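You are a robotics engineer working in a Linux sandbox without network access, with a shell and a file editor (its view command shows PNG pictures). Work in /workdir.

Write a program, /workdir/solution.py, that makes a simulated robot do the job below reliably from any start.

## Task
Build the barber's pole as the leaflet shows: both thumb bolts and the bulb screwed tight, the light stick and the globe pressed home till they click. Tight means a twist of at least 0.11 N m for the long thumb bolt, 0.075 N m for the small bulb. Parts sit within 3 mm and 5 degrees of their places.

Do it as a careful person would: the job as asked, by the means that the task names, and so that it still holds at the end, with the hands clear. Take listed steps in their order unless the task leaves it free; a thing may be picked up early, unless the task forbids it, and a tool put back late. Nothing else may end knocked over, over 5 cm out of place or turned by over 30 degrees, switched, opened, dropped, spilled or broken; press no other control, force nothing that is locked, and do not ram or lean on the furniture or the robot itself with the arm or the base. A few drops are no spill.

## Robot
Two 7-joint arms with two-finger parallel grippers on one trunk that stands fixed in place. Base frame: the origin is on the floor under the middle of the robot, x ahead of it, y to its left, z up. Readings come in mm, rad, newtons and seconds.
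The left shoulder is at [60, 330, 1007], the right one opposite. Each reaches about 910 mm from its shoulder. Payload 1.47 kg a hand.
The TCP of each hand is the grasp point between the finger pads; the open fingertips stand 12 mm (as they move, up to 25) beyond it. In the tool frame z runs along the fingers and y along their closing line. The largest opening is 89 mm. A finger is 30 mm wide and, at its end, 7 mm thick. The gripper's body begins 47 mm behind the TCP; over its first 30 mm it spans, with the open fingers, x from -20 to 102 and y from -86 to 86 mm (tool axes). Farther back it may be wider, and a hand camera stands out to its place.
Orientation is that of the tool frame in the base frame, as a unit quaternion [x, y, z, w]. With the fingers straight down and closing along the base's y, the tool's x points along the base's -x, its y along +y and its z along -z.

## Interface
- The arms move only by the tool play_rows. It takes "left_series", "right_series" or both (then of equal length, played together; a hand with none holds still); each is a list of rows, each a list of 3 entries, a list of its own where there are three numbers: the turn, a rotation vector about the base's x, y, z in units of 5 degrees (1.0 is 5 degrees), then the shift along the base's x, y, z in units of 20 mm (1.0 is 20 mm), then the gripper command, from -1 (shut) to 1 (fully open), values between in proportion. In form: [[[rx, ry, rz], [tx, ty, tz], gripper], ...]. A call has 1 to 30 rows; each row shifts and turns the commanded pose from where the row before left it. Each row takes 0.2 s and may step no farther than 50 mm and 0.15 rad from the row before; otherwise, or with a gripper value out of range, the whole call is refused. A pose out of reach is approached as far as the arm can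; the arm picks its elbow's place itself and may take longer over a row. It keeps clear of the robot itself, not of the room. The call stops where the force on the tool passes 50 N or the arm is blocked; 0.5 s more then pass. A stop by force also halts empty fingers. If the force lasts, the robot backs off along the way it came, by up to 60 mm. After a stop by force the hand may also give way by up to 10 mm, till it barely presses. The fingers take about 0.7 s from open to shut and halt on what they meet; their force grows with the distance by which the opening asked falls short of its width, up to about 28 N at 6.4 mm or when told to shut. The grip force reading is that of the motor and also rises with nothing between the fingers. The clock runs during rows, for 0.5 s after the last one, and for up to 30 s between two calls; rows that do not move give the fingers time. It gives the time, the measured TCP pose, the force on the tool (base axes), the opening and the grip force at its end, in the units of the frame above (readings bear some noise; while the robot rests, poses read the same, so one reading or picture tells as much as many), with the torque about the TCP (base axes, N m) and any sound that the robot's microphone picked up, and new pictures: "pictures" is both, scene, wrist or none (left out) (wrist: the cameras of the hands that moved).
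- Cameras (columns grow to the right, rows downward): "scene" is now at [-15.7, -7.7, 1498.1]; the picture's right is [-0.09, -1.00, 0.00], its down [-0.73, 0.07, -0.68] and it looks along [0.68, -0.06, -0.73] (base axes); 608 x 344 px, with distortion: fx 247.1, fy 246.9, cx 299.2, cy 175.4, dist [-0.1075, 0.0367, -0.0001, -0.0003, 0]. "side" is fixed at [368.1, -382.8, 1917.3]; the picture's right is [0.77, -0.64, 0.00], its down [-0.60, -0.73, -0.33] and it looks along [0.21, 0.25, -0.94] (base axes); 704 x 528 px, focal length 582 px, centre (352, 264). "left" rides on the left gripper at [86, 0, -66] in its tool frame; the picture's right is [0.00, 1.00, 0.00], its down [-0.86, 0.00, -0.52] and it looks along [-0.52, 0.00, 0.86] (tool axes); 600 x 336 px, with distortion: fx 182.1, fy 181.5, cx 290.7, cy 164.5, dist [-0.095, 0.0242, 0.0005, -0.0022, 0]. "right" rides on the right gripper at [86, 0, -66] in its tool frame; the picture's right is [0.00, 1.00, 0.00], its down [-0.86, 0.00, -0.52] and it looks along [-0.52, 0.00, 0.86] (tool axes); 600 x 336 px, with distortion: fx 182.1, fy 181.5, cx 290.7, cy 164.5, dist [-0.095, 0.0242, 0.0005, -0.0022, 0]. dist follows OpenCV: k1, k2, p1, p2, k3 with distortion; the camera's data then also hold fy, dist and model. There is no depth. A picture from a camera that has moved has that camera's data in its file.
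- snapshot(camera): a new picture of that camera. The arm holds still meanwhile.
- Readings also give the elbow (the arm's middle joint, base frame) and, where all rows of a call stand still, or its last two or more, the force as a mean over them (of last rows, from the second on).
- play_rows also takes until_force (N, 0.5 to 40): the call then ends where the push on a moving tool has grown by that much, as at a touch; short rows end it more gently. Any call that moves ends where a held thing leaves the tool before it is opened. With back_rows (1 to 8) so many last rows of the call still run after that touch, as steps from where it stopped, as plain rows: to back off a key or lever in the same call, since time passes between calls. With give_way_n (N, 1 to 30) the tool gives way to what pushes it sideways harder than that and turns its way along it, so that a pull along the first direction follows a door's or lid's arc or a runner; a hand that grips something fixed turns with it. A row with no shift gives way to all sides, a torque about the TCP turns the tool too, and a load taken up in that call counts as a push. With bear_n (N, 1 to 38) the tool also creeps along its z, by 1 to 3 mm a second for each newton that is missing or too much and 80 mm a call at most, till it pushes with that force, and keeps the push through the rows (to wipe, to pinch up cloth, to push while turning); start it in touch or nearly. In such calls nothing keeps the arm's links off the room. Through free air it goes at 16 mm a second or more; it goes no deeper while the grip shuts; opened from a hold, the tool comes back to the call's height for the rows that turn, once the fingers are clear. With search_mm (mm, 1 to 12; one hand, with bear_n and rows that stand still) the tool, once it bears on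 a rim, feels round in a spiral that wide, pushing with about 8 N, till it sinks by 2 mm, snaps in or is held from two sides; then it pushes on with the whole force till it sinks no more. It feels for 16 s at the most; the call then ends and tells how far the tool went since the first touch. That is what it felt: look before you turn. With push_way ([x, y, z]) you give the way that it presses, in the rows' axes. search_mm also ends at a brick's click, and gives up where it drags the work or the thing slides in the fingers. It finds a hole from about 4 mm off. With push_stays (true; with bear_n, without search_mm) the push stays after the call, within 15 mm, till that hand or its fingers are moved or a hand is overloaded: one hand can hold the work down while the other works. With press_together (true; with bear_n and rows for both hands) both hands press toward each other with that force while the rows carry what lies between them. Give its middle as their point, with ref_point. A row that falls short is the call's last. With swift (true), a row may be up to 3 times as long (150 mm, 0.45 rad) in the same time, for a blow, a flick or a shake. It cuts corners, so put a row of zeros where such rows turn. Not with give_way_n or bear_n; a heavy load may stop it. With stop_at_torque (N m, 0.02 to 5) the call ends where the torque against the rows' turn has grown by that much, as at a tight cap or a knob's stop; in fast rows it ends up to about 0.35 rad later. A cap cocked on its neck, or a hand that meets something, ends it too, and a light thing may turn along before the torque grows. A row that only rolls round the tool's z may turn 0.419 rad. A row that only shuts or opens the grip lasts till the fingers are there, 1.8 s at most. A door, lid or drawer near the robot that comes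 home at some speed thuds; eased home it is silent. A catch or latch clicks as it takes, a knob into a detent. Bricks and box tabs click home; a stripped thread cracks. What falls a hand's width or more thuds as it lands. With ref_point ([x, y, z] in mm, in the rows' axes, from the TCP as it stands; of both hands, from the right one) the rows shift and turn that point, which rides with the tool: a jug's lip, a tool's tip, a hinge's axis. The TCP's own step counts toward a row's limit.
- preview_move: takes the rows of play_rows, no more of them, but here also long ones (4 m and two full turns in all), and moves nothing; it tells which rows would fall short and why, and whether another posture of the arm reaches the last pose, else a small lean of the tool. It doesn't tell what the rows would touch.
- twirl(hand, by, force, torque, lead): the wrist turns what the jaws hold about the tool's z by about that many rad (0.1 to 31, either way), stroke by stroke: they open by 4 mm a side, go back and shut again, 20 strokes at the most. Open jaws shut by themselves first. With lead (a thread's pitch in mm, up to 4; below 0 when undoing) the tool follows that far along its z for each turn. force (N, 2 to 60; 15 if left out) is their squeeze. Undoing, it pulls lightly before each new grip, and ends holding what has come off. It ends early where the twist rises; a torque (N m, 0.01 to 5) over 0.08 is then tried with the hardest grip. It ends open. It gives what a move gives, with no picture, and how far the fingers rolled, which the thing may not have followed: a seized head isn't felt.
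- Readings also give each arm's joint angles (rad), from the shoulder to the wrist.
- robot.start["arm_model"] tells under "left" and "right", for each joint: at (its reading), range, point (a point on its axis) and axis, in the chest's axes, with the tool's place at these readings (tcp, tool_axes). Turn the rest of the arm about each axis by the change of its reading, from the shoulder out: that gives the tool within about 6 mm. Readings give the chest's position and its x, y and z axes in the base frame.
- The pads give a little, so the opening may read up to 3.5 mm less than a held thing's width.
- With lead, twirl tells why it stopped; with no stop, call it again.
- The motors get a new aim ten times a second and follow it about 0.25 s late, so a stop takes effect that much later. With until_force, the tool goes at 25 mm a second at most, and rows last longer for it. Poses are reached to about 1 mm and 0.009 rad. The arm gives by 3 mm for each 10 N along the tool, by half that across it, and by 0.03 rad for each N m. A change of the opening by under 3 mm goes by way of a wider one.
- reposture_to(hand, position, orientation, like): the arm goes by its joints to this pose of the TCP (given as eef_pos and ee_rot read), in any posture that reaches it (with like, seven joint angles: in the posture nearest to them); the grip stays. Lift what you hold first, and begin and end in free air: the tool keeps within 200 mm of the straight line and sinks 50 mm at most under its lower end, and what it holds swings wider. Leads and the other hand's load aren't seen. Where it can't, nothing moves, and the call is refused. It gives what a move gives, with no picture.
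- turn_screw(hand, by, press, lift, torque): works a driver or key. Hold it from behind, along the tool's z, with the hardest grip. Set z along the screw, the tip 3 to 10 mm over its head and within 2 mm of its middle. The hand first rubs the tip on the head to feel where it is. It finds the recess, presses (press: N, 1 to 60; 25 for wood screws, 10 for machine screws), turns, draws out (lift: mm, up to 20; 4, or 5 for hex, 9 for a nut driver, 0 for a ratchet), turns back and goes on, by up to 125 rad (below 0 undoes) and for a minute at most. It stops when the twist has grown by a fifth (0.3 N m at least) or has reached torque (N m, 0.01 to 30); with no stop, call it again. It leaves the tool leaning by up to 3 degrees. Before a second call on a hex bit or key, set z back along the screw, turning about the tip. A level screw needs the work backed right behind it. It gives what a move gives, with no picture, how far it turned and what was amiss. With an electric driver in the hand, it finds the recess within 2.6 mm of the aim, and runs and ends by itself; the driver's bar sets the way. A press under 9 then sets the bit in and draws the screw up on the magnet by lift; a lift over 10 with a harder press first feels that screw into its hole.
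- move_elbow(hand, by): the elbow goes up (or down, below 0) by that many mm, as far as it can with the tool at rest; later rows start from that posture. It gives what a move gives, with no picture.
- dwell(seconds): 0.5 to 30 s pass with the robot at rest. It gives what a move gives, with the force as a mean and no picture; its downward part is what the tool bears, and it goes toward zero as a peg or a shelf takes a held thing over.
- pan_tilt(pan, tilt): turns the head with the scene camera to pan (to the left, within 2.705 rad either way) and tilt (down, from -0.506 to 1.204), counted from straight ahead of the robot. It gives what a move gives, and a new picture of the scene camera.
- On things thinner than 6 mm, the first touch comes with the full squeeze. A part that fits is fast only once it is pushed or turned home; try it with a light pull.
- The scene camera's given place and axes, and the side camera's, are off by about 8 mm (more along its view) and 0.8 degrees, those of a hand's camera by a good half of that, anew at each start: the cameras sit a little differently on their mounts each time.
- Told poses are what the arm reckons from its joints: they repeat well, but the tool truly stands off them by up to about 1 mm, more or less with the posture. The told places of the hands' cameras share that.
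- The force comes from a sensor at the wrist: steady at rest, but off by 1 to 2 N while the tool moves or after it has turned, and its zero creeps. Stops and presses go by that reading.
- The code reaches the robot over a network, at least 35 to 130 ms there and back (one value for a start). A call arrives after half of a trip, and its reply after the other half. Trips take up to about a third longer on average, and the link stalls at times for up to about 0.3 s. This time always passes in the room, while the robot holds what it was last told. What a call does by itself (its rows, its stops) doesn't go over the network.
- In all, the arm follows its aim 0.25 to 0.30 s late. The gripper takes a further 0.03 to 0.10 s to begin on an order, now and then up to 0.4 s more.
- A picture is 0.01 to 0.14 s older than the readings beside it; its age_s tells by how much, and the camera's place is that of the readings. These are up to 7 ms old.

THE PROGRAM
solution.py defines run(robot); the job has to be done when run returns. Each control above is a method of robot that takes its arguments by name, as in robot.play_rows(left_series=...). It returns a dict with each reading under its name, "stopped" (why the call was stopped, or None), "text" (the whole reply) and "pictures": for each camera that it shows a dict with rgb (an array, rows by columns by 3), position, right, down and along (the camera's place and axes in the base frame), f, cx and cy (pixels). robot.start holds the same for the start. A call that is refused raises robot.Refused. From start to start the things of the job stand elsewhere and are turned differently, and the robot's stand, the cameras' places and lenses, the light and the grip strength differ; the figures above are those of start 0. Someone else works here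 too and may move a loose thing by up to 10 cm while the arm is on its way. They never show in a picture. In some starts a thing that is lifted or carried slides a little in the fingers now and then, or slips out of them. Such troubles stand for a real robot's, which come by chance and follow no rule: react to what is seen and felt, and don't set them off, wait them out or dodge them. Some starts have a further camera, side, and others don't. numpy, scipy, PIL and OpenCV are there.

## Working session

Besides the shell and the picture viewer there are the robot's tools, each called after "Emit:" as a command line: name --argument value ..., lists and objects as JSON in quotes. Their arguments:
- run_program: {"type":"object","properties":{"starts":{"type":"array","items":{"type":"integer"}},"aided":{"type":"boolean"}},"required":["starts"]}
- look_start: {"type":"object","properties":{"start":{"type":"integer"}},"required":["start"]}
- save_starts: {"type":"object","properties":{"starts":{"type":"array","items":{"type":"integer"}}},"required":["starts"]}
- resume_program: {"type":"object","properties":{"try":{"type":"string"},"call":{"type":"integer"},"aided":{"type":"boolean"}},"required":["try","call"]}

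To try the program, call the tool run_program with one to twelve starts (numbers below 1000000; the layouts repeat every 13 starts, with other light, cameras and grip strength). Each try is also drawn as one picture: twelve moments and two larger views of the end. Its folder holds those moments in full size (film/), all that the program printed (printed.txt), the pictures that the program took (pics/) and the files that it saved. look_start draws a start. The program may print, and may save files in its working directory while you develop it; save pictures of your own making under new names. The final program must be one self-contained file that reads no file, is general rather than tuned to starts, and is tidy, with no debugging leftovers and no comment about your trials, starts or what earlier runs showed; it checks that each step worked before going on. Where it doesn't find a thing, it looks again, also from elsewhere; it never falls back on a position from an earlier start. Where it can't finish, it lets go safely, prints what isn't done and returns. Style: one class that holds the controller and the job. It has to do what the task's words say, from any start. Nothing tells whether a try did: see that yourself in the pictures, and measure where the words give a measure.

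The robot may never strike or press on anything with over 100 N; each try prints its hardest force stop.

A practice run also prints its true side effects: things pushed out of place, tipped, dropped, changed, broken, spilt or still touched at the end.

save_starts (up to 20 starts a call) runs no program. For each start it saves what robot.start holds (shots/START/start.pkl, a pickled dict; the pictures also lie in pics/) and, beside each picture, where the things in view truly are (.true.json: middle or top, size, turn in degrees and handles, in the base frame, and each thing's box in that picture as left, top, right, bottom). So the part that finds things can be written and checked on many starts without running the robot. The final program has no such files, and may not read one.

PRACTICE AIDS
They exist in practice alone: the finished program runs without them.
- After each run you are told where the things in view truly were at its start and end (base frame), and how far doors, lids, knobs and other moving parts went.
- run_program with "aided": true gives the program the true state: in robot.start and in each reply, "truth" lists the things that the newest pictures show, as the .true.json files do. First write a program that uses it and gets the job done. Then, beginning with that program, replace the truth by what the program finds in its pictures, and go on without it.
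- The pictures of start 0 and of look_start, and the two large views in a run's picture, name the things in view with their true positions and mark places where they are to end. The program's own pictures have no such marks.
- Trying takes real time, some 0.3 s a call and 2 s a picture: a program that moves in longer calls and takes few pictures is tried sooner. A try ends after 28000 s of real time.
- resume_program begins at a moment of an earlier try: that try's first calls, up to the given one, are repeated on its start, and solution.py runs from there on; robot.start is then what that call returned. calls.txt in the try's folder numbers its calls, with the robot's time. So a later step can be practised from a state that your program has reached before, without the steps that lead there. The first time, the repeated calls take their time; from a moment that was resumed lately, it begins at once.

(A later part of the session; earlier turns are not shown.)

```bash
cd /workdir && cat m/30_edges.py m/40_survey.py
```

```text
    # ---------------------------------------------------------------- measuring in a picture

    def prepare(self, hand, picture, tool, gap):
        """A picture with its camera, its edges and a mask of what the gripper leaves free."""
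        rgb = picture['rgb'].astype(np.float32)
        image = cv2.GaussianBlur(rgb, (0, 0), 0.7) / float(np.percentile(rgb[:220], 70))
        told = (np.array(picture['position'], float), np.array([picture[k] for k in ('right', 'down', 'along')], float).T)
        view = SimpleNamespace(hand=hand, image=image, grain=grain(image, 3), lens=picture, told=told, tool=tool, gap=gap)
        free = np.zeros(image.shape[:2], np.float32)
        free[3:int(0.86 * len(free)), 3:-3] = 1
        inner, tip = gap / 2, fingertip(gap)
        sections = [(inner, inner + 7, tip, 15), (inner, inner + 13, tip - 36, 15),
                    (inner, inner + 36, tip - 58, 19), (12, 60, -78, 19)]
        for side, k in product((-1, 1), range(3)):
            corners = [(x, side * y, z) for near, far, z, half in sections[k:k + 2]
                       for y in (near, far) for x in (-half, half)]
            pixels = self.project(view, tool[0] + np.array(corners) @ tool[1].T)
            cv2.fillConvexPoly(free, cv2.convexHull(pixels.round().astype(np.int32)), 0)
        view.free = cv2.erode(free, np.ones((7, 7) if self.mount[hand].any() else (25, 25)))
        return view

    def camera(self, view):
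        return shifted(view.told, self.mount[view.hand])

    def project(self, view, points):
        eye, axes = self.camera(view)
        local = (points - eye) @ axes
        x, y = np.clip(np.moveaxis(local[..., :2] / np.maximum(local[..., 2:], 1), -1, 0), -5, 5)
        k1, k2, p1, p2, k3 = view.lens['dist']
        r2 = x * x + y * y
        radial = 1 + r2 * (k1 + r2 * (k2 + r2 * k3))
        u = view.lens['f'] * (x * radial + 2 * p1 * x * y + p2 * (r2 + 2 * x * x)) + view.lens['cx']
        v = view.lens['fy'] * (y * radial + 2 * p2 * x * y + p1 * (r2 + 2 * y * y)) + view.lens['cy']
        return np.stack([u, v], -1)

    def visible(self, view, shape, pose, behind=()):
        """The part of a shape's outline that is in the picture, and what share of the outline that is."""
        place, axes = pose
        points, ways = outline(shape, (self.camera(view)[0] - place) @ axes, behind)
        if not len(points):
            return points, ways, 0.0
        spots = place + points @ axes.T
        y = np.abs((spots - view.tool[0]) @ view.tool[1][:, 1])
        between_fingers = (y < view.gap / 2 + 4) & (norm((spots - view.tool[0])[:, :2]) < 36)
        seen = between_fingers | (sample(view.free, self.project(view, spots)[None])[0] > 0.9)
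        return points[seen], ways[seen], seen.mean()

    def trace(self, view, points, ways):
        """Pixels of edge points, and the picture's unit normals across the edges."""
        pixels = self.project(view, points)
        along = self.project(view, points + 0.5 * ways) - pixels
        return pixels, along[..., ::-1] * (1, -1) / (norm(along)[..., None] + 1e-9)

    def search(self, views, shape, pose, *grids, behind=(), inertia=0.004):
        """Try one grid of steps after the other. Gives the best pose and how well its edges match (1 at best)."""
        for steps in grids:
            place, axes = pose
            turns = (axes @ Rotation.from_rotvec(steps[:, 3:], degrees=True).as_matrix()).transpose(0, 2, 1)
            scores, weight = np.zeros(len(steps)), 0.05
            for view in views:
                points, ways, share = self.visible(view, shape, pose, behind)
                if share:
                    spots = (place + steps[:, :3] @ axes.T)[:, None] + points @ turns
                    pixels, normals = self.trace(view, spots, ways @ turns)
                    scores += share * (sample(view.grain, pixels) * doubled(normals)).sum(2).mean(1)
                    weight += share
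            best = (scores / weight - inertia * norm(steps * (1, 1, 1, 3, 3, 0))).argmax()
            pose = shifted(pose, steps[best])
        return pose, scores[best] / weight

    def edge_marks(self, view, shape, pose, behind=()):
        """For each point of the outline: the nearest edge in the picture, its normal and a weight."""
        points, ways, share = self.visible(view, shape, pose, behind)
        if not share:
            return points, np.zeros((0, 2)), np.zeros((0, 2)), np.zeros(0)
        pixels, normals = self.trace(view, pose[0] + points @ pose[1].T, ways @ pose[1].T)
        across = np.arange(-2.5, 2.6, 0.125)
        path = pixels[:, None] + across[:, None] * normals[:, None]
        slope = norm(sum(side / 2 * sample(view.image, path + side * normals[:, None], cv2.INTER_CUBIC) for side in (-1, 1)))
        slope = cv2.GaussianBlur(slope, (13, 1), 2.5)
        crest = np.zeros(slope.shape, bool)
        crest[:, 2:-2] = (slope[:, 2:-2] >= slope[:, 1:-3]) & (slope[:, 2:-2] >= slope[:, 3:-1])
        best = (crest * slope * np.exp(-0.5 * across ** 2)).argmax(1)
        strength = (crest * slope)[np.arange(len(best)), best]
        return points, pixels + across[best, None] * normals, normals, strength ** 2 / (strength ** 2 + 0.025 ** 2)

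    def misses(self, view, marks, pose):
        """Weighted pixel errors of edge marks, with far ones damped."""
        points, pixels, normals, weights = marks
        miss = ((self.project(view, pose[0] + points @ pose[1].T) - pixels) * normals).sum(1)
        return weights * np.sign(miss) * np.sqrt(np.log1p((miss / 0.5) ** 2))

    def refine(self, views, shape, pose, doubt, behind=()):
        """Fit the pose to the edges; doubt gives its six uncertainties."""
        def errors(step, marks):
            return np.concatenate([step] + [self.misses(v, m, shifted(pose, step * doubt)) for v, m in zip(views, marks)])

        step = np.zeros(6)
        for _ in range(3):
            marks = [self.edge_marks(view, shape, shifted(pose, step * doubt), behind) for view in views]
            step = least_squares(errors, step, args=(marks,), max_nfev=8).x
        return shifted(pose, step * doubt)

    def measure(self, view, name, pose, grids, doubt, behind=(), **options):
        """A part's pose and score after a search and a fit; turns are about its top, which is seen best."""
        top = height_of(name) * np.eye(6)[2]
        shape, behind = shape_of(name, z=-top[2]), displaced(behind, 0, 0, -top[2])
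        pose, score = self.search([view], shape, shifted(pose, top), *grids, behind=behind, **options)
        return shifted(self.refine([view], shape, pose, doubt, behind), -top), score

    def fit_mount(self, hand, views, base, height_doubt):
        """Find how the hand's camera really sits, and where the base is, from several views of the base."""
        shape, doubt = SHAPES['base'], np.array([4, 4, 6, 0.5, 0.5, 0.5])
        marks = []
        for view in views:
            pose, _ = self.search([view], shape, base, grid(x=(18, 1.5), y=(18, 1.5), z=(12, 6)),
                                  grid(x=(2, 1), y=(2, 1), z=(6, 3), c=(4, 2)))
            marks.append(self.edge_marks(view, shape, self.refine([view], shape, pose, (3, 3, 3, 1, 1, 2))))

        def posed(values):
            return shifted(base, np.r_[values[6:9] * (1, 1, height_doubt / 10), 0, 0, values[9]])

        def errors(values):
            self.mount[hand] = values[:6] * doubt
            return np.concatenate([values[:6], values[8:9]] + [self.misses(v, m, posed(values)) for v, m in zip(views, marks)])

        values = least_squares(errors, np.zeros(10)).x
        errors(values)
        marks = [self.edge_marks(view, shape, posed(values)) for view in views]
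        values = least_squares(errors, values).x
        errors(values)
        return posed(values)

    # ---------------------------------------------------------------- finding things on the table

    @staticmethod
    def chart(views, corners):
        """A map of the table that takes in these corners, to be filled from these views."""
        spans = zip(np.min(corners, 0)[:2], np.max(corners, 0)[:2])
        knots = np.dstack(np.meshgrid(*(np.arange(*span, 4 * CELL) for span in spans)))
        return SimpleNamespace(views=views, corners=corners, layers={}, knots=knots, cells=cv2.resize(knots, None, fx=4, fy=4))

    def flatten(self, chart, view, z):
        """A view as if all of it lay at height z, and how much each cell of that counts."""
        points = np.dstack([chart.knots, np.full(chart.knots.shape[:2], z)])
        sight = self.camera(view)[0] - points
        pixels, steep = (cv2.resize(np.float32(table), None, fx=4, fy=4)
                         for table in (self.project(view, points), (sight[..., 2] / norm(sight)).clip(0) ** 4))
        return sample(view.image, pixels), sample(view.free, pixels) * steep

    def layer(self, chart, z):
        """The edges on which the views agree at height z."""
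        if z not in chart.layers:
            total, weight = 0.0, 0.15
            for view in chart.views:
                image, counts = self.flatten(chart, view, z)
                total, weight = total + grain(image) * counts[..., None], weight + counts[..., None]
            chart.layers[z] = np.float32(total / weight)
        return chart.layers[z]

    def tint(self, views, name, pose):
        """How well the colour at this pose suits the thing, from 0 to 1."""
        tints = TINTS if upright(pose) else FALLEN_TINTS
        if kind_of(name) not in tints:
            return 1.0
        radius, height, *hue, brightness = tints[kind_of(name)]
        circle = np.array([turn(UP, angle) @ X for angle in range(0, 360, 20)])
        spots = pose[0] + (radius * circle + height * UP) @ pose[1].T
        around = pose[0] + (1.7 * max(solid[5] for solid in shape_of(name)) + 15) * circle
        colours = []
        for view in views:
            inner, outer = self.project(view, np.array([[spots], [around]]))
            if sample(view.free, inner).min() > 0.9:
                colours.append(np.log(sample(view.image, inner)[0].mean(0) + 0.03)
                               - np.log(np.percentile(sample(view.image, outer)[0], 60, axis=0) + 0.03))
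        if not colours:
            return 0.0
        red, green, blue = np.median([colour - colour[1] * np.array([1, 0, 1]) for colour in colours], axis=0)
        off = norm((red, blue) - np.outer(np.linspace(0.6, 1.7, 12), hue)).min() / (0.05 + 0.3 * norm(hue))
        return float(np.exp(-0.5 * (off ** 2 + (max(0, abs(green - brightness) - 0.3) / 0.5) ** 2)))

    def right_way_round(self, views, name, pose):
        """Tells the ends of a lying stick or plate apart: both get brighter a little above the foot."""
        if name not in ('stick', 'plate') or upright(pose):
            return True
        half, top = 0.6 * radius_of(name), height_of(name)
        rows = pose[0] + np.array([np.linspace((0, -half, z), (0, half, z), 15) for z in (11, 22, top - 22, top - 11)]) @ pose[1].T
        return sum(sample(view.image, self.project(view, rows)).mean((1, 2)) @ (-1, 1, -1, 1) for view in views) > 0

    def scan(self, chart, name, stances, before=None):
        """Scores and poses of a thing on a chart, best first; what an earlier chart shows too doesn't count."""
        shape = shape_of(name)
        if name == 'rack':
            shape += [solid for part, spot in RACKED.items() if part not in self.fitted for solid in shape_of(part, *spot)]
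        best = np.zeros(chart.cells.shape[:2], np.float32)
        which = np.zeros(best.shape, int)
        for number, (height, axes) in enumerate(stances):
            points, ways = (part @ axes.T for part in outline(shape, 5000 * axes[2], pitch=0.0005))
            points, ways = points[abs(ways[:, 2]) < 0.5], ways[abs(ways[:, 2]) < 0.5]
            spots = (points[:, :2] / CELL).round().astype(int)
            reach = np.abs(spots).max()
            levels = self.table + 5 * ((points[:, 2] + height) / 5).round()
            score = 0.0
            for z in np.unique(levels):
                kernel = np.zeros((2 * reach + 1, 2 * reach + 1, 2), np.float32)
                np.add.at(kernel, tuple(spots[levels == z, ::-1].T + reach), -doubled(ways[levels == z]) / len(points))
                layer = self.layer(chart, z) - (self.layer(before, z) if before else 0)
                score += sum(cv2.filter2D(layer[..., k], -1, kernel[..., k], borderType=cv2.BORDER_CONSTANT) for k in (0, 1))
            which[score > best] = number
            best = np.maximum(best, score)
        for x, y, top, radius in self.obstacles(but=name):
            if not before or top > self.table + 20:
                best[norm(chart.cells - (x, y)) < radius + (-5 if before else 5)] = 0
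        if name != 'base':
            best[self.in_base_axes(chart.cells)[..., 0] < -TABLE_BEFORE_BASE] = 0
        found = []
        for _ in range(8):
            cell = np.unravel_index(best.argmax(), best.shape)
            height, axes = stances[which[cell]]
            place = np.r_[chart.cells[cell], self.table + height]
            views = self.nearest_views(chart, place)
            steps = flat_steps(axes, grid(x=(3, 1.5), y=(3, 1.5), c=(3 * (len(stances) > 1), 1)))
            pose, score = self.search(views, shape, (place, axes), steps)
            if before:
                score -= max(0, self.search(self.nearest_views(before, place), shape, pose, grid())[1])
            found.append((score * (self.tint(views, name, pose) if upright(pose) else 1), pose))
            best[norm(chart.cells - place[:2]) < 25] = 0
        return sorted(found, key=lambda item: -item[0])

    @staticmethod
    def nearest_views(chart, place):
        return sorted(chart.views, key=lambda view: norm(view.told[0] - place))[:6]

    @staticmethod
    def standing(name, yaw):
        """The stances (height of the foot, axes) of an upright thing whose back is roughly toward yaw."""
        yaws = np.arange(-90, 90, 5) if name in ('base', 'rack', *TURNED) else [0]
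        return [(0.0, turn(UP, yaw + more)) for more in yaws]

    @staticmethod
    def lying(name, pitch):
        """The stances of a fallen part, this many degrees apart."""
        return [resting(shape_of(name), turn(UP, yaw) @ turn(Y, tilt)) for tilt in tilts_of(name)
                for yaw in range(0, 1 if tilt == 180 else 180 if kind_of(name) in REVERSIBLE else 360, pitch)]

    def find_clutter(self, chart):
        """Map the leaflet, and other coloured things on the table, such as another job's board, as obstacles."""
        total, weight = 0.0, 0.05
        for view in chart.views:
            image, counts = self.flatten(chart, view, self.table + 10)
            warmth = np.log((image[..., 0] + 0.05) / (image[..., 2] + 0.05))
            if (counts > 0.3).any():
                total, weight = total + counts * (warmth - np.median(warmth[counts > 0.3]) > 0.2), weight + counts
        warm = np.float32(total / weight > 0.3)
        warm[self.in_base_axes(chart.cells)[..., 0] > 90] = 0
        for x, y, _, radius in self.obstacles():
            warm[norm(chart.cells - (x, y)) < radius + 30] = 0
        warm = cv2.dilate(cv2.blur(warm, (41, 41)), np.ones((9, 9))) > 0.55
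        self.clutter = [(x, y, self.table + 170, 20) for x, y in chart.cells[::8, ::8][warm[::8, ::8]]]
        stances = [(0.0, self.things['base'][1] @ turn(UP, yaw) @ turn(Y, -60)) for yaw in range(-36, 37, 2)]
        place, axes = self.scan(chart, 'leaflet', stances)[0][1]
        self.clutter += [(*(place + axes @ (x, y, -10)), 22) for x in range(80, 340, 48) for y in range(-195, 200, 39)]

    def in_base_axes(self, spots):
        place, axes = self.things['base']
        return (spots - place[:2]) @ axes[:2, :2]

    def by_base(self, *offset):
        place, axes = self.things['base']
        return place + axes @ offset

    def find_base(self):
        for rise, yaw in ((0, 0), (80, -35), (80, 35)):
            found = []
            for self.hand in HANDS:
                ahead = self.arms[self.hand].shoulder + PARKED + rise * UP
                self.rise(self.table + 215)
                self.shift((ahead - self.tool()[0]) * (0.7, 0.3, 0))
                self.rise(self.table + 320)
                self.grip(FULLY_OPEN)
                self.swing_to((ahead, tool_axes(yaw, 25)))
                chart = self.chart([self.look()], self.tool()[0] + [(-300, -500, 0), (450, 500, 0)])
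                found.append(self.scan(chart, 'base', self.standing('base', 0))[0])
            score, pose = max(found, key=lambda item: item[0])
            if score > 0.21:
                self.things['base'] = pose
                views = self.look_from(pose[0] + (-80, 0, 370)) + self.look_from(pose[0] + (0, 0, 370))
                chart = self.chart(views, [pose[0] - 120, pose[0] + 120])
                score, self.things['base'] = self.scan(chart, 'base', self.standing('base', 0))[0] if views else (0, pose)
                if score > 0.15:
                    return
        raise RuntimeError('the base is not to be seen')

    def survey(self, height=360, ahead=0):
        """A chart of the table around the base."""
        spots = [(0, -330), (-130, -280), (-10, -150), (-130, -80), (-130, 80), (-10, 150), (-130, 280), (0, 380)]
        eyes = [self.by_base(x + ahead, y, height) for x, y in spots]
        eyes.sort(key=lambda eye: self.nearest_hand(eye) != self.hand)
        views = [view for eye in eyes for view in self.look_from(eye)]
        corners = [self.by_base(x, y, 0) for x in (-230, 300) for y in (-560, 660)]
        return self.chart(views, self.first_chart.corners if self.first_chart else corners)

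    def map_rack(self, pose):
        self.things['rack'] = pose
        for name in RACKED.keys() - self.fitted.keys():
            self.things[name] = chain(pose, (np.array(RACKED[name]), np.eye(3)))

    def find_everything(self):
        """Find the base, learn from it how the cameras sit, and map the parts."""
        self.find_base()
        hands = [hand for hand in HANDS if self.distance(hand, self.things['base'][0]) < 820]
        views = {}
        for hand in sorted(hands, key=lambda hand: hand != self.hand):
            views[hand] = [view for roll in (-70, 0, 70)
                           for view in self.look_from(self.by_base(-20, 0, 320), hand, roll=roll, lean=22)]
            views[hand] += self.look_from(self.by_base(0, 0, 330), hand, lean=50)
            self.things['base'] = self.fit_mount(hand, views[hand], self.things['base'], 1.0)
        for height, ahead in ((360, 0), (420, 50), (340, -40)):
            chart = self.survey(height, ahead)
            self.first_chart = self.first_chart or chart
            for name in [name for name in TINTS if name not in self.things]:
                score, pose = self.scan(chart, name, self.standing(name, heading(self.things['base'][1][:, 0])))[0]
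                if score > 0.28:
                    self.things[name] = pose
                if name == 'rack':
                    self.find_clutter(chart)
            if len(self.things) == len(TINTS):
                break
        else:
            raise RuntimeError('not to be seen: ' + ', '.join(name for name in TINTS if name not in self.things))
        self.map_rack(self.things['rack'])
        for hand in sorted(hands, key=lambda hand: hand != self.hand):
            for yaw, lean in ((-45, 31), (45, 31), (0, 31), (0, 55)):
                views[hand] += (self.look_from(self.by_base(0, 0, 210), hand, yaw, lean=lean)
                                or self.look_from(self.by_base(0, 0, 260), hand, yaw, lean=lean))
            self.things['base'] = self.fit_mount(hand, views[hand], self.things['base'], 5.0)
        self.table = self.things['base'][0][2]
```

```bash
cd /workdir && sed -n 1,330p m/50_job.py
```

```text
    def settle(self, views, name, guess):
        """How a part rests that is somewhere about this pose: on a level, or else propped up. Gives its pose and score."""
        middle, long = height_of(name) / 2 * np.eye(6)[2], height_of(name) > 100
        shape, (centre, axes) = shape_of(name, z=-middle[2]), shifted(guess, middle)

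        def fit(pose, *grids):
            pose, score = self.search(views, shape, pose, *grids, inertia=0.0005)
            foot = shifted(pose, -middle)
            sunk = pose[0][2] < self.table + resting(shape, pose[1])[0] - 4
            taken = any(norm(foot[0] - other[0]) < 10 for other in self.things.values())
            likely = self.tint(views, name, foot) * (1 if self.right_way_round(views, name, foot) else 0.75)
            return pose, 0 if sunk or taken else score * likely

        def slide(pose, *grids):
            return fit(pose, *(flat_steps(turn(UP, -heading(pose[1][:, 2])) @ pose[1], steps) for steps in grids))

        if long and not upright(guess):
            attitudes, wide = [axes, turn(UP, 180) @ axes], grid(x=(30, 3), y=(6, 1.5), c=(6, 1.5))
        else:
            attitudes = [axes for _, axes in self.standing(name, 0)[::4] + self.lying(name, 24) * (not long)]
            wide = grid(x=(14, 2), y=(14, 2), c=(8, 8))
        levels = {round(top) for x, y, top, radius in [(*centre[:2], self.table, 0), *self.obstacles()]
                  if top < self.table + 38 and norm(centre[:2] - (x, y)) < radius + 15}
        found = [slide((centre, axes), wide)] + [slide((np.r_[centre[:2], level + resting(shape, axes)[0]], axes), wide)
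                                                 for axes, level in product(attitudes, levels)]
        near = grid(x=(2, 1), y=(2, 1), c=(1, 0.5) if long else (6, 2))
        found = [slide(pose, near, 0.4 * near) for pose, _ in sorted(found, key=lambda item: -item[1])[:3]]
        leaning = grid(x=(24, 2), y=(4, 1), b=(24, 2)), grid(y=(3, 1), z=(10, 1), a=(5, 1) if long else (24, 3))
        propped = [fit(pose, *(size * steps for size in (1, 0.4, 0.15) for steps in leaning)) for pose, _ in found]
        found += [(pose, score - 0.06) for pose, score in propped if not upright(pose)]
        pose, score = max(found, key=lambda item: item[1])
        return shifted(pose, -middle), score * min(1, 0.45 * len(views))

    def examine(self, name, guess):
        """Look closely where a part may be. Gives its pose and score."""
        centre = guess[0] + height_of(name) / 2 * guess[1][:, 2]
        hand = self.nearest_hand(centre)
        over = np.r_[centre[:2], max(self.table + 240, self.headroom(centre, centre) + 150)]
        back = np.interp(self.distance(hand, centre), (230, 430, 570), (-220, 0, 70))
        views = [view for x, y in ((back / 2, -100), (back + 35, 0), (back / 2, 100), (back - 65, 0))
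                 for view in self.look_from(over - turn(UP, self.bearing(hand, over)) @ (x, y, 0), hand, y / 3)]
        pose, score = self.settle(views, name, guess)
        self.note('examine', name, score, pose)
        return pose, score

    def whereabouts(self, name, height, ahead):
        """Where a missing part may be: wherever the table looks changed."""
        chart = self.survey(height, ahead)
        score, rack = self.scan(chart, 'rack', self.standing('rack', heading(self.things['rack'][1][:, 0])))[0]
        if score > 0.2 and norm(rack[0] - self.things['rack'][0]) > 5:
            self.map_rack(rack)
            if name in RACKED:
                yield self.things.pop(name)
        stances = [(level, axes) for level in (0, 9) for _, axes in self.standing(name, 0)]
        found = self.scan(chart, name, stances + self.lying(name, 3 if height_of(name) > 100 else 10), self.first_chart)
        yield from (pose for score, pose in found[:4] if score > 0.08)
        yield self.scan(chart, name, self.standing(name, 0))[0][1]

    def relocate(self, name, last):
        """Find a part that was moved or has fallen; last is where it may still be, if anywhere."""
        self.things.pop(name, None)
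        best = self.examine(name, last) if last else (None, 0)
        for height, ahead in ((360, 0), (420, 50), (340, -40)):
            guesses = self.whereabouts(name, height, ahead)
            while best[1] < FOUND_SCORE.get(name, 0.38) and (guess := next(guesses, None)):
                best = max(best, self.examine(name, guess), key=lambda found: found[1])
            if best[1] > 0.26:
                self.things[name] = best[0]
                return
        raise RuntimeError(f'the {name} is not to be seen')

    # ---------------------------------------------------------------- choosing a grasp

    @staticmethod
    def grasp(name, yaw, lean, depth, hold):
        """The tool's pose in the part's own axes, with the part's axis this far from the fingertips."""
        step, axes = STEPS[name], tool_axes(yaw, lean)
        overhang = depth * abs(axes[2, 2]) + 15 * abs(axes[2, 0]) + 1
        return max(hold, step.low + overhang) * UP - (fingertip(step.width) - depth) * axes[:, 2], axes

    def seat(self, name, height=None):
        """The part's pose on the pole, or over that with its foot at this height on the base."""
        x, y, z = STEPS[name].seat
        return self.by_base(x, y, height or z), self.things['base'][1]

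    @staticmethod
    def lookout(name, over):
        """From the tool's pose over the mouth: a pose further back, from which the camera sees the mouth."""
        way = over[1][:, 2] * (1, 1, 0)
        return moved(over, 22 * UP - (45 + STEPS[name].opening / 4) * way / norm(way))

    def hangs_free(self, name, grasp):
        """Whether the part keeps clear of the pole between the lookout and the mouth."""
        mouth = self.seat(name, STEPS[name].mouth)
        over, pole = chain(mouth, grasp), np.array(posts(self.pole(), self.things['base']))
        way = np.linspace(mouth[0], mouth[0] + self.lookout(name, over)[0] - over[0], 8)
        tall = pole[pole[:, 2] > mouth[0][2] + 15]
        return (norm(way[:, None, :2] - tall[:, :2]) - tall[:, 3]).min(initial=99) > shape_of(name)[0][5] + 7

    def rate(self, hand, obstacles, gap, part, grasp, *more):
        """What it costs to bring the hand to a part in this pose, or None where there is no room for it."""
        pose = chain(part, grasp)
        askew = abs(wrap(heading(pose[1][:, 2]) - self.bearing(hand, pose[0]))) * norm(pose[1][:2, 2])
        room = min(self.clearance(each, gap, obstacles) for each in (pose, *more)) if askew < 50 else 0
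        if room < 0.5:
            return None
        lifted = raised(pose, self.cruise_height()) if upright(part) else moved(pose, 90 * UP)
        cost = ((askew / 20) ** 2 + np.interp(room, (0, 3, 14), (13, 4, 0)) + 30 * abs(pose[1][2, 1])
                + np.interp(self.wrist_room(hand, pose), (0, 270, 330), (27.6, 0.6, 0)))
        return SimpleNamespace(cost=cost, grasp=grasp, reached=cache(lambda: self.reaches(hand, pose, lifted, *more)))

    def takes(self, name, part, anyhow=False):
        """The ways to take a part from this pose so that it can be fitted, or else anyhow; the best first."""
        step, obstacles, standing = STEPS[name], self.obstacles(but=name), upright(part)
        parts, holds = [part], {step.hold: step.width}
        if standing:
            leans = range(-20, 70, 5) if anyhow else (60, 65) if name in FROM_THE_SIDE else range(10, 70, 5)
        else:
            leans = range(-160, 170, 10) if anyhow else range(60 if name in FROM_THE_SIDE else 10, 95, 5)
            if kind_of(name) in REVERSIBLE and not anyhow:
                parts.append(chain(part, (height_of(name) * UP, turn(X, 180))))
            if anyhow:
                holds |= {hold: 2 * shape_of(name)[0][5] for hold in range(30, step.hold - 20, 25)}
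        hands = [hand for hand in HANDS if self.mount[hand].any() and self.distance(hand, part[0]) < 1000]
        found = []
        for part, lean, yaw in product(parts, leans, sides_of(name)):
            _, cant, rise = (part[1] @ tool_axes(yaw, lean))[2]
            for hand, (hold, width) in product(hands, holds.items()) if abs(cant) < 0.52 and rise < -0.35 else []:
                for depth in (17,) if standing and not anyhow else (17, 13, 10, 7, 5, 3, 1.5, 0):
                    grasp = self.grasp(name, yaw, lean, depth, hold)
                    if take := self.rate(hand, obstacles, step.opening + width - step.width, part, grasp):
                        vars(take).update(hand=hand, part=part, yaw=yaw, width=width, manner=(lean, depth, hold))
                        take.cost += self.distance(hand, part[0]) / 200 + 30 / (depth + 2)
                        take.cost += 0 if anyhow and not standing else abs(lean - step.lean) / 8
                        take.cost += 3 * sum(alike(chain(part, grasp), pose) for pose in self.tried)
                        found.append(take)
                        break
        return sorted(found, key=lambda take: take.cost)

    def puts(self, name, spot, obstacles, hand, manner):
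        """The ways to bring a part that is held in this manner to a spot on the table, or else to its seat."""
        step, found = STEPS[name], {}
        for yaw in sides_of(name) if not spot or upright(spot) else [180 * (manner[0] < 0)]:
            grasp = self.grasp(name, yaw, *manner)
            if spot:
                found[yaw] = self.rate(hand, obstacles, step.width + 4, spot, grasp)
            elif self.hangs_free(name, grasp):
                found[yaw] = self.rate(hand, obstacles, step.width + 4, self.seat(name, step.seat[2] + step.fall), grasp,
                                       self.lookout(name, chain(self.seat(name, step.mouth), grasp)))
        return sorted(((yaw, put) for yaw, put in found.items() if put), key=lambda item: item[1].cost)

    def best_way(self, name, takes, spot=None):
        """The best way to bring a part by one of these takes to a spot on the table or to its seat, if there is one."""
        puts, plan, least = cache(partial(self.puts, name, spot, self.obstacles(but=name))), None, np.inf
        for take in takes:
            cost = take.cost + max(self.distance(take.hand, pose[0]) for pose in (take.part, spot or self.seat(name))) / 200
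            for yaw, put in puts(take.hand, take.manner) if cost < least and take.reached() else []:
                if cost + put.cost < least and (name != 'crown' or (take.yaw - yaw) % 180 == 0) and put.reached():
                    least = cost + put.cost
                    plan = SimpleNamespace(name=name, cost=least, hand=take.hand, part=take.part, width=take.width,
                                           take=take.grasp, put=put.grasp, spot=spot)
        return plan

    def free_spots(self, name, pose):
        """Poses just over the open table for a part that stands or lies as in this pose, the most open and near first."""
        tilt = 0 if pose[1][2, 2] > 0.7 else min(tilts_of(name), default=0)
        others, spots = self.obstacles(but=name), []
        for x, y, yaw in product(range(-140, 1, 35), range(-350, 351, 50), (0, -130, 130) if tilt else [0]):
            height, axes = resting(shape_of(name), self.things['base'][1] @ turn(UP, yaw) @ turn(Y, tilt))
            middle = self.by_base(x, y, height + 3)
            spot = middle - height_of(name) / 2 * axes[:, 2] * (1, 1, 0), axes
            own = np.array(posts(shape_of(name), spot))
            room = (cdist(own[:, :2], others[:, :2]) - own[:, 3:] - others[:, 3]).min()
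            if room > 20 and self.in_base_axes(own[:, :2])[:, 0].min() > -TABLE_BEFORE_BASE:
                reach = self.distance(self.nearest_hand(middle), middle)
                spots.append((max(reach, 560) + norm(middle - pose[0]) / 4 - 2 * min(room, 90), spot))
        return [spot for _, spot in sorted(spots, key=lambda item: item[0])]

    def detour(self, name):
        """The best way to set a part down where it can be taken better, if there is one."""
        def ways():
            takes = self.takes(name, self.things[name], anyhow=True)
            for spot in self.free_spots(name, self.things[name])[:80] if takes else []:
                there = self.best_way(name, takes, spot)
                if onward := there and self.best_way(name, self.takes(name, spot)):
                    there.cost += onward.cost
                    yield there

        return min(islice(ways(), 5), key=lambda way: way.cost, default=None)

    def any_way(self, name):
        return self.best_way(name, self.takes(name, self.things[name])) or self.detour(name)

    def neighbours(self, name):
        """The loose parts around the place where the fingers take this one."""
        hold = self.things[name][0] + STEPS[name].hold * self.things[name][1][:, 2]
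        loose = [other for other in STEPS if other != name and other in self.things and not self.racked(other)]
        return [other for other in loose if norm((self.things[other][0] - hold)[:2]) < 150]

    def plan(self, name):
        """The next move for a part: to its seat or to a better spot, or first that of a neighbour that hems it in."""
        plan = self.any_way(name)
        for other in self.neighbours(name) if self.tried or not plan else []:
            pose = self.things.pop(other)
            freed = self.any_way(name)
            self.things[other] = pose
            if freed and (not plan or freed.cost < plan.cost - 4) and (clearing := self.detour(other)):
                plan = clearing
                break
        if not plan:
            raise RuntimeError(f'there is no way to take the {name}')
        self.things[plan.name] = plan.part
        return plan

    # ---------------------------------------------------------------- taking a part

    def racked(self, name):
        return name in RACKED and norm(relative(self.things['rack'], self.things[name])[0] - RACKED[name]) < 8

    def sight(self, view, name, reach, limit=1):
        """Measure a part where it rests, within reach of where it is thought to be. Gives its pose and score."""
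        pose = self.things[name]
        swing = min(3, 200 / height_of(name))
        turns = name == 'crown' or not upright(pose)
        grids = [flat_steps(pose[1], grid(x=shift, y=shift, c=(swing * turns, pitch))) * limit
                 for shift, pitch in (((reach, 1), swing), ((0.5, 0.5), swing / 3))]
        doubt = np.r_[norm(pose[1][:2].T), swing * turns * abs(pose[1][2])] * limit
        rack = shape_of('rack', *np.negative(RACKED[name])) if self.racked(name) else ()
        return self.measure(view, name, pose, grids, doubt, rack)

    def confirm(self, name, reach):
        """See that a part still stands where it is thought to be, and note its exact place."""
        view = self.look()
        if name == 'plate' and self.racked(name):
            # Edge on, the plate is a few of many like lines; the rack tells which.
            grids = grid(x=(reach, 1), y=(reach, 1)), grid(x=(2, 0.5), y=(2, 0.5), c=(3, 0.5))
            self.map_rack(self.search([view], SHAPES['rack'], self.things['rack'], *grids)[0])
            reach = 1
        pose, score = self.sight(view, name, reach)
        self.note('sight', name, score, pose)
        if score < (0.15 if not upright(pose) else 0.4 if name == 'plate' else 0.25):
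            raise LookupError(f'the {name} is not where it was')
        self.things[name] = pose

    def take(self, name, plan):
        standing, opening = upright(self.things[name]), STEPS[name].opening - STEPS[name].width + plan.width

        def grasp(above=0):
            return moved(chain(self.things[name], plan.take), above * UP)

        self.travel(plan.hand, grasp(55))
        roomy = standing and self.clearance(grasp(55), 60, self.obstacles(but=name)) > 8
        self.grip(max(opening, 60 * roomy))
        self.approach(grasp(55))
        self.confirm(name, 12 if standing else 4)
        self.grip(plan.width + 7 if name == 'plate' and not standing else opening)
        self.move(grasp(30), until_force=4)
        if not self.move(grasp(), pace=4, until_force=4):
            self.shift(0.7 * UP)
        self.confirm(name, 3 if standing else 1)
        if norm(grasp()[0] - self.tool()[0]) > 5:
            raise LookupError(f'the {name} is not between the fingers')
        self.grip(0)
        if not max(plan.width - 6, 1.5) < self.gap() < plan.width + (3 if standing else 8):
            if self.gap() < 1.5:
                del self.things[name]
            self.grip(opening)
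            raise LookupError(f'the fingers did not close on the {name}')
        self.measure_grip(name, max(plan.width, self.gap()))

    def measure_grip(self, name, width):
        """Note how a part sits in the fingers, which have just centred and squared it."""
        view, standing = self.look(), upright(self.things[name])
        place, axes = relative(view.tool, self.things[name])
        hold = -place @ axes[:, 2]
        between = (place + hold * axes[:, 2]) * (1, 0, 1)
        if name != 'globe':
            axes = turn(np.cross(Y, axes[:, 2]), np.degrees(axes[1, 2])) @ axes
        self.things[name] = chain(view.tool, (between - hold * axes[:, 2], axes))
        pose = self.sight(view, name, 2, self.freedom(name) * (1, standing, 1, 1, 1, 1))[0]
        self.note('hold', name, 0, pose)
        pose = relative(view.tool, pose)
        off_middle = standing * np.clip(pose[0][1], -1.5, 1.5) / 2
        self.mount[self.hand][0] -= off_middle
        self.held = SimpleNamespace(name=name, pose=moved(pose, -off_middle * Y), width=width, stand=self.things.pop(name))

    @staticmethod
    def freedom(name):
        """The steps of a held part that the camera can tell; it sees the plate only edge on."""
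        return np.array([1, name != 'plate', name != 'plate', 0, 0, name == 'crown'])

    def sight_load(self, view, *wide):
        """The held part's pose and score near where it should be, or else the best after these steps."""
        name, freedom = self.held.name, self.freedom(self.held.name)
        level = turn(UP, 90 - heading(self.tool()[1][:, 1])) @ self.load()[1]
        grids = [flat_steps(level, steps * np.r_[freedom[:3], 1, 1, 1]) for steps in (*wide, grid(x=(1, 0.5), y=(1, 0.5)))]
        return self.measure(view, name, self.load(), grids, freedom * (1, 1, 0, 0, 0, 2), inertia=0.001 if wide else 0.004)

    def feel_sag(self):
        """Touch the open table with the held part and come back. Gives how much lower it hangs than was thought."""
        start, spot = self.tool(), self.way_out()
        if not spot:
            return 0
        self.carry(moved(spot, 70 * UP))
        self.lower(90)
        sag = self.foot_height()
        self.note('sag', self.held.name, sag, self.load())
        self.held.pose = relative(self.tool(), moved(self.load(), -sag * UP))
        self.shift(30 * UP, pace=8)
        self.carry(moved(start, sag * UP))
        return sag

    def check_hold(self, touched):
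        """Measure how the part sits in the fingers, and give the view of that.

        It may have slid on its way, or tipped once it has touched the pole. The camera can mistake a long slide.
        """
        view, sagged = self.look(), False
        still, score = self.sight_load(view)
        slid, better = self.sight_load(view, grid(x=(7, 0.5), z=(16, 1)) + (5, 0, -12, 0, 0, 0))
        if touched or (better > score + 0.05 and still[0][2] - slid[0][2] > 4.5):
            tips = touched and height_of(self.held.name) > 100
            sagged = self.feel_sag() > 4
            view = self.look()
            still, score = self.sight_load(view)
            slid, better = self.sight_load(view, grid(x=(8, 0.5), a=(6 * tips, 1.5), b=(3 * tips, 1)) + (4, 0, 0, 0, 0, 0))
        self.held.pose = relative(self.tool(), slid if better > max(score + 0.1, 0 if sagged else 0.36) else still)
        self.note('hold', self.held.name, score, self.load())
        if kind_of(self.held.name) == 'bolt' and (touched or sagged or not upright(self.held.stand)):
```

```bash
cd /workdir && sed -n 331,650p m/50_job.py
```

```text
            self.check_shank()
        return view

    def check_shank(self):
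        """See from the side whether a bolt hangs askew, which the hand's own camera can't tell."""
        head = shifted(self.load(), (0, 0, 173, 0, 0, 0))
        if view := self.look_across(head[0] - 90 * UP):
            level = turn(UP, 90 - heading(self.tool()[1][:, 1])) @ head[1]
            grids = [flat_steps(level, size * grid(x=(6, 1), b=(15, 0.5))) for size in (1, 0.2)]
            (_, axes), score = self.search([view], [('rod', 0, 0, -173, -35, 2.8, 0)], head, *grids, inertia=0.001)
            self.note('tilt', self.held.name, score, (_ - 173 * axes[:, 2], axes))
            if score > 0.3 and np.degrees(norm(axes[:, 2] - head[1][:, 2])) > 2:
                self.held.pose = relative(self.tool(), (head[0] - 173 * axes[:, 2], axes))

    # ---------------------------------------------------------------- fitting a part

    def sight_pole(self, view, behind=()):
        """Measure where the pole stands now."""
        pose, score = self.search([view], self.pole(), self.things['base'], grid(x=(9, 1), y=(9, 1)),
                                  grid(x=(1, 0.5), y=(1, 0.5), c=(6, 1.5)), behind=behind)
        self.note('pole', 'base', score, pose, self.pole(), behind)
        self.things['base'] = self.refine([view], self.pole(), pose, (1, 1, 0, 0, 0, 1), behind)

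    def aim(self, name, touched):
        """The tool's pose that holds the part's foot just at its mouth, from a picture of both."""
        step = STEPS[name]
        view = self.check_hold(touched)
        behind = shape_of(name, *relative(self.things['base'], self.load())[0])[:2]
        self.sight_pole(view, behind)
        reach = 50 if name == 'crown' else 5
        mouth = [solid for solid in self.pole()
                 if abs(solid[4] - step.mouth) < 11 and norm(np.subtract(solid[1:3], step.seat[:2])) < reach]
        frame = self.refine([view], mouth, self.things['base'], (0.6, 0.6, 0, 0, 0, name == 'crown'), self.pole() + behind)
        self.note('mouth', 'base', 0, frame, mouth, self.pole() + behind)
        target = chain(frame, (np.r_[step.seat[:2], step.mouth], np.eye(3)))
        axes = self.load()[1]
        swing = np.degrees(np.cross(axes[:, 2], UP))
        if name in TURNED:
            swing[2] = wrap(heading(target[1][:, 0]) - heading(axes[:, 0]), 180)
        axes = turn(swing, 1) @ self.tool()[1]
        return target[0] - axes @ self.held.pose[0], axes

    def low_way(self, goal, bow):
        """Stations (x, y, z, yaw) that take the held part just over what is in the way, this far beside the straight line."""
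        (place, axes), name = self.tool(), self.held.name
        share, radius = np.linspace(0, 1, 40), radius_of(name)
        yaws = share * (wrap(self.bearing(self.hand, goal[0]) - self.bearing(self.hand, place))
                        + self.wrist_roll(self.hand, goal) - self.wrist_roll(self.hand, self.tool()))
        aside = bow * turn(UP, heading(goal[0] - place)) @ Y
        places = np.linspace(place, goal[0], 40) + np.outer(np.interp(share, (0, 0.2, 0.8, 1), (0, 1, 1, 0)), aside)
        balls = np.vstack([gripper_balls(STEPS[name].width), np.r_[self.held.pose[0] + (radius - 14) * axes[2], radius]])
        obstacles = self.obstacles()
        floors = np.array([self.floor((spot, turn(UP, yaw) @ axes), balls, obstacles) for spot, yaw in zip(places, yaws)])
        floors = floors.clip(place[2] - self.foot_height() + min(height_of(name) / 4, 30))
        floors[-1] = max(floors[-1], goal[0][2])
        places[:, 2] = (floors - 2 * (norm(places[:, None, :2] - places[:, :2]) - 10).clip(0)).max(1)
        return np.vstack([np.r_[place, 0], np.c_[places, yaws]])

    def risk(self, way):
        """What a way risks should the part slip: the longer, the higher and the nearer to the table's edge, the more."""
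        near_edge = (60 - TABLE_BEFORE_BASE - self.in_base_axes(way[:, :2])[:, 0]).clip(0)
        reach = norm(way[:, :2] - self.arms[self.hand].shoulder[:2])
        awkward = abs(reach - reach.clip(min(*reach[[0, -1]], 520), max(*reach[[0, -1]], 700)))
        return norm(np.diff(way[:, :3], axis=0)) @ (20 + (way[:, 2] - way[0, 2]).clip(0) + 2 * near_edge + 2 * awkward)[1:]

    def carry(self, goal):
        """Bring the held part to this pose of the tool: low and gently, unless it has to be turned upright."""
        if upright(self.load()):
            way = min((self.low_way(goal, bow) for bow in range(-120, 121, 40)), key=self.risk)
            length = np.r_[0, norm(np.diff(way, axis=0) * (1, 1, 1, 2)).cumsum()]
            marks = np.linspace(0, length[-1], int(length[-1] / 12) + 2)
            rows = [self.row(step[:3], step[3] * UP) for step in np.diff([np.interp(marks, length, axis) for axis in way.T]).T]
            if not all(self.play(rows[first:first + 30]) for first in range(0, len(rows), 30)):
                raise LookupError('the way is not free')
        else:
            high = self.headroom(self.tool()[0], goal[0]) + norm(self.held.pose[0]) + 80
            self.shift(60 * UP, pace=12)
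            self.move(self.aloft(self.tool(), high))
            self.hover(goal, high)
        self.approach(goal)

    def foot_height(self):
        return self.load()[0][2] - self.things['base'][0][2]

    def lower(self, depth, force=3, **options):
        """Lower the held part till it touches. Gives how far it went."""
        before = self.foot_height()
        while self.shift(-min(depth - (before - self.foot_height()), 110) * UP, pace=4, until_force=force, **options):
            if before - self.foot_height() > depth - 2:
                break
        return before - self.foot_height()

    def clicked(self):
        return 'snap' in self.sounds or 'click' in self.sounds

    def feel_in(self, name, over):
        """Bring the part down from over its mouth; where it catches, try a little to each side."""
        step = STEPS[name]
        home = step.seat[2] + step.fall
        beyond = 0 if step.fall else 6
        spread = (1.6, 0.7, 0) if name == 'plate' else 1
        self.move(moved(over, 20 * UP), until_force=5)
        for height in (14, 9, 4):
            if not self.shift((over[0] + height * UP - self.tool()[0]) * (0.5, 0.5, 1), until_force=3):
                break
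        else:
            self.lower(self.foot_height() - home + beyond)
        if self.foot_height() > step.mouth + 6.5:
            return False
        for _ in range(5):
            if step.fall and home + step.slack < self.foot_height() < step.mouth - 5:
                self.lower(self.foot_height() - home, 4, give_way_n=1)
            place, caught = self.tool()[0], self.foot_height()
            if self.clicked() or caught < home + step.slack:
                return True
            nearly, walls = caught < home + 5, []
            spots = [(1.1, angle) for angle in (0, 180, 60, 240, 120, 300)]
            for radius, angle in spots + [(2.2, angle) for angle in range(0, 360, 36) if not nearly] + [(0, 0)]:
                aside = turn(UP, heading(over[1][:, 2])) @ (radius * turn(UP, angle) @ X * spread)
                self.shift(2.5 * UP)
                self.shift((place + aside - self.tool()[0]) * (1, 1, 0))
                walls.append(-aside @ self.now[f'{self.hand}_force'])
                self.lower(self.foot_height() - home + beyond)
                if self.clicked() or self.foot_height() < caught - 2:
                    break
            else:
                self.note('walls', name, np.mean(walls), self.load())
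                return nearly or (np.mean(walls) > 2 and not step.fall)
        return False

    def press_home(self):
        """Press harder and harder till the part clicks."""
        for force in (6, 10, 15, 20, 26):
            if not self.clicked():
                self.shift(-12 * UP, pace=1, until_force=force)
        return self.clicked()

    def let_go(self):
        width, self.held = self.held.width, None
        self.grip(width + 4)
        self.shift(45 * UP, pace=8)

    def inspect(self, name):
        """See from the side that a part has come to rest on its seat."""
        seat = self.seat(name)[0]
        eye = np.r_[seat[:2], max(self.table + 290, seat[2] + height_of(name) + 130)]
        leans = (50, 35) if self.distance(self.hand, seat) > 600 else (25,)
        views = (view for rise, yaw, lean in product((0, 50), (0, -35, 35), leans) for view in self.look_from(
            eye + turn(UP, self.bearing(self.hand, seat) + yaw) @ (-2.6 * lean, 0, rise), self.hand, yaw, lean=lean))
        view = next(views, None) or self.look()
        self.sight_pole(view, shape_of(name, *STEPS[name].seat))
        behind = displaced(self.pole(), *np.negative(STEPS[name].seat))
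        grids = [grid(y=(2, 0.5), z=(20, 0.5)) + (0, 0, 18, 0, 0, 0)]
        pose, score = self.measure(view, name, self.seat(name), grids, (0.3, 0.3, 2, 0.3, 0.3, 0), behind)
        self.note('seat', name, score, pose, None, behind)
        return pose, score > SEATED_SCORE.get(name, 0.36) and pose[0][2] - self.seat(name)[0][2] < 4.5

    def put(self, name, plan):
        """Bring the held part to its seat and let it go."""
        self.carry(self.lookout(name, chain(self.seat(name, STEPS[name].mouth), plan.put)))
        for attempt in range(3):
            over = self.aim(name, attempt > 0)
            if self.feel_in(name, over) and (name not in CLICKING or self.press_home()):
                return self.let_go()
            over = raised(over, self.tool()[0][2])
            self.rise(over[0][2] + 22, pace=8)
            self.approach(self.lookout(name, over))
        raise LookupError(f'the {name} does not go into its place')

    def way_out(self):
        """A pose of the tool that sets the held part on the open table, if there is one."""
        name, (place, axes) = self.held.name, self.load()
        grasp = relative(self.load(), self.tool())
        for spot, _ in self.free_spots(name, self.load()) if upright(self.load()) else []:
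            pose = spot, turn(UP, self.bearing(self.hand, spot) - self.bearing(self.hand, place)) @ axes
            end = self.rate(self.hand, self.obstacles(), STEPS[name].opening, pose, grasp)
            if end and end.cost < 8 and end.reached():
                return chain(pose, grasp)
        return None

    def set_down(self, pose=None):
        """Set down what is held: with the tool in this pose, or on the open table, or where it came from."""
        if self.held:
            pose = pose or self.way_out() or chain(self.held.stand, relative(self.load(), self.tool()))
            with suppress(LookupError):
                self.carry(moved(pose, 70 * UP))
                self.lower(78)
                self.things[self.held.name] = self.load()
                self.let_go()

    def fit(self, name):
        """Take one part to its place on the pole, also where it gets moved or dropped on the way."""
        self.tried = []
        for _ in range(10):
            plan, self.sounds = self.plan(name), ''
            self.tried.append(chain(plan.part, plan.take))
            try:
                self.take(plan.name, plan)
                if plan.spot:
                    self.set_down(chain(plan.spot, plan.put))
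                else:
                    self.put(name, plan)
            except LookupError as trouble:
                print(trouble)
                self.set_down()
            if self.held:
                break
            last = self.things.get(plan.name)
            if not plan.spot and norm((self.tool()[0] - self.seat(name)[0])[:2]) < 35:
                last, seated = self.inspect(name)
                if seated and (name not in CLICKING or self.clicked()):
                    self.things.pop(name, None)
                    self.fitted[name] = STEPS[name].seat
                    return
            self.relocate(plan.name, last)
        raise RuntimeError(f'the {name} could not be fitted')

    # ---------------------------------------------------------------- screwing

    def roll(self, degrees, gap):
        """Set the fingers, then turn about the tool's own axis; clockwise from above is positive."""
        self.jaws[self.hand] = gap
        count = int(abs(degrees) // 23) + 1
        self.play([self.row()] + [self.row(swing=self.tool()[1][:, 2] * degrees / count)] * count)

    def twist(self, axis):
        """The torque against a clockwise turn about the upright line through axis."""
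        lever = np.cross(self.tool()[0] - axis, self.now[f'{self.hand}_force']) / 1000
        return self.now[f'{self.hand}_torque'][2] + lever[2]

    def screw(self, name):
        """Spin the part down with a light grip that slips at the end, then tighten it with a hard one."""
        thread, width = THREADS[name], STEPS[name].width
        tips = self.fitted[name][2] + thread.tips
        hand = self.nearest_hand(self.seat(name)[0])

        def station(axis, lean):
            axes = tool_axes(self.bearing(hand, axis), lean)
            return axis + 6 * UP - (fingertip(width) - 6) * axes[:, 2], axes

        axis = self.seat(name, tips)[0]
        lean = next((lean for lean in range(20) if self.reaches(hand, moved(station(axis, lean), 12 * UP))), 20)
        above = moved(station(axis, 30), 55 * UP)
        self.travel(hand, above)
        self.grip(width + 26)
        self.move(above)
        view = self.look()
        self.sight_pole(view)
        head = shape_of(name, *self.fitted[name])[1:]
        frame, score = self.search([view], head, self.things['base'], grid(x=(3, 0.5), y=(3, 0.5)))
        self.note('head', 'base', score, frame, head)
        axis = chain(frame, (np.r_[self.fitted[name][:2], tips], UP))[0]
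        self.grip(width + 10)
        self.move(moved(station(axis, lean), 20 * UP))
        self.move(station(axis, lean), pace=8)
        for degrees in (-90, -47):
            self.jaws[hand] = width - 2.5
            self.play([self.row()] * 4, give_way_n=1)
            self.roll(degrees, width + 8)
        strokes = int(thread.turns * 360 / 274) + 1
        for _ in range(5):
            for stroke in range(strokes):
                self.roll(274, width - 3)
                self.roll(-274 if stroke < strokes - 1 else -155, width + 8)
            slack = self.twist(axis)
            self.grip(0)
            turned = 0
            while turned < 24 and self.twist(axis) - slack < thread.tight + 0.05:
                self.shift((0, 0, 0), -2 * UP)
                turned += 2
            if self.twist(axis) - slack > thread.tight + 0.025:
                break
            self.roll(-119 - turned, width + 8)
            strokes = 1
        else:
            self.grip(width + 8)
            raise RuntimeError(f'the {name} does not come tight')
        self.grip(width + 8)
        self.shift(20 * UP, pace=8)
        self.move(above)
        self.fitted[name] = np.subtract(self.fitted[name], thread.sink * UP)
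        self.tightened.append(name)

    # ---------------------------------------------------------------- the job

    def build(self):
        self.find_everything()
        for name in STEPS:
            self.fit(name)
            if name in THREADS and name != 'bolt 1':
                for part in THREADS:
                    if part in self.fitted and part not in self.tightened:
                        self.screw(part)

    def run(self):
        try:
            self.build()
        except (RuntimeError, LookupError, self.robot.Refused) as trouble:
            steps = [f'fit the {name}' for name in STEPS if name not in self.fitted]
            steps += [f'tighten the {name}' for name in THREADS if name not in self.tightened]
            print(f'Stopped: {trouble}. Not done:', ', '.join(steps))
            self.set_down()
            if self.held:
                with suppress(LookupError):
                    self.lower(300)
                    self.let_go()
        self.park()

    def note(self, *a): pass


def run(robot):
    PoleBuilder(robot).run()
```

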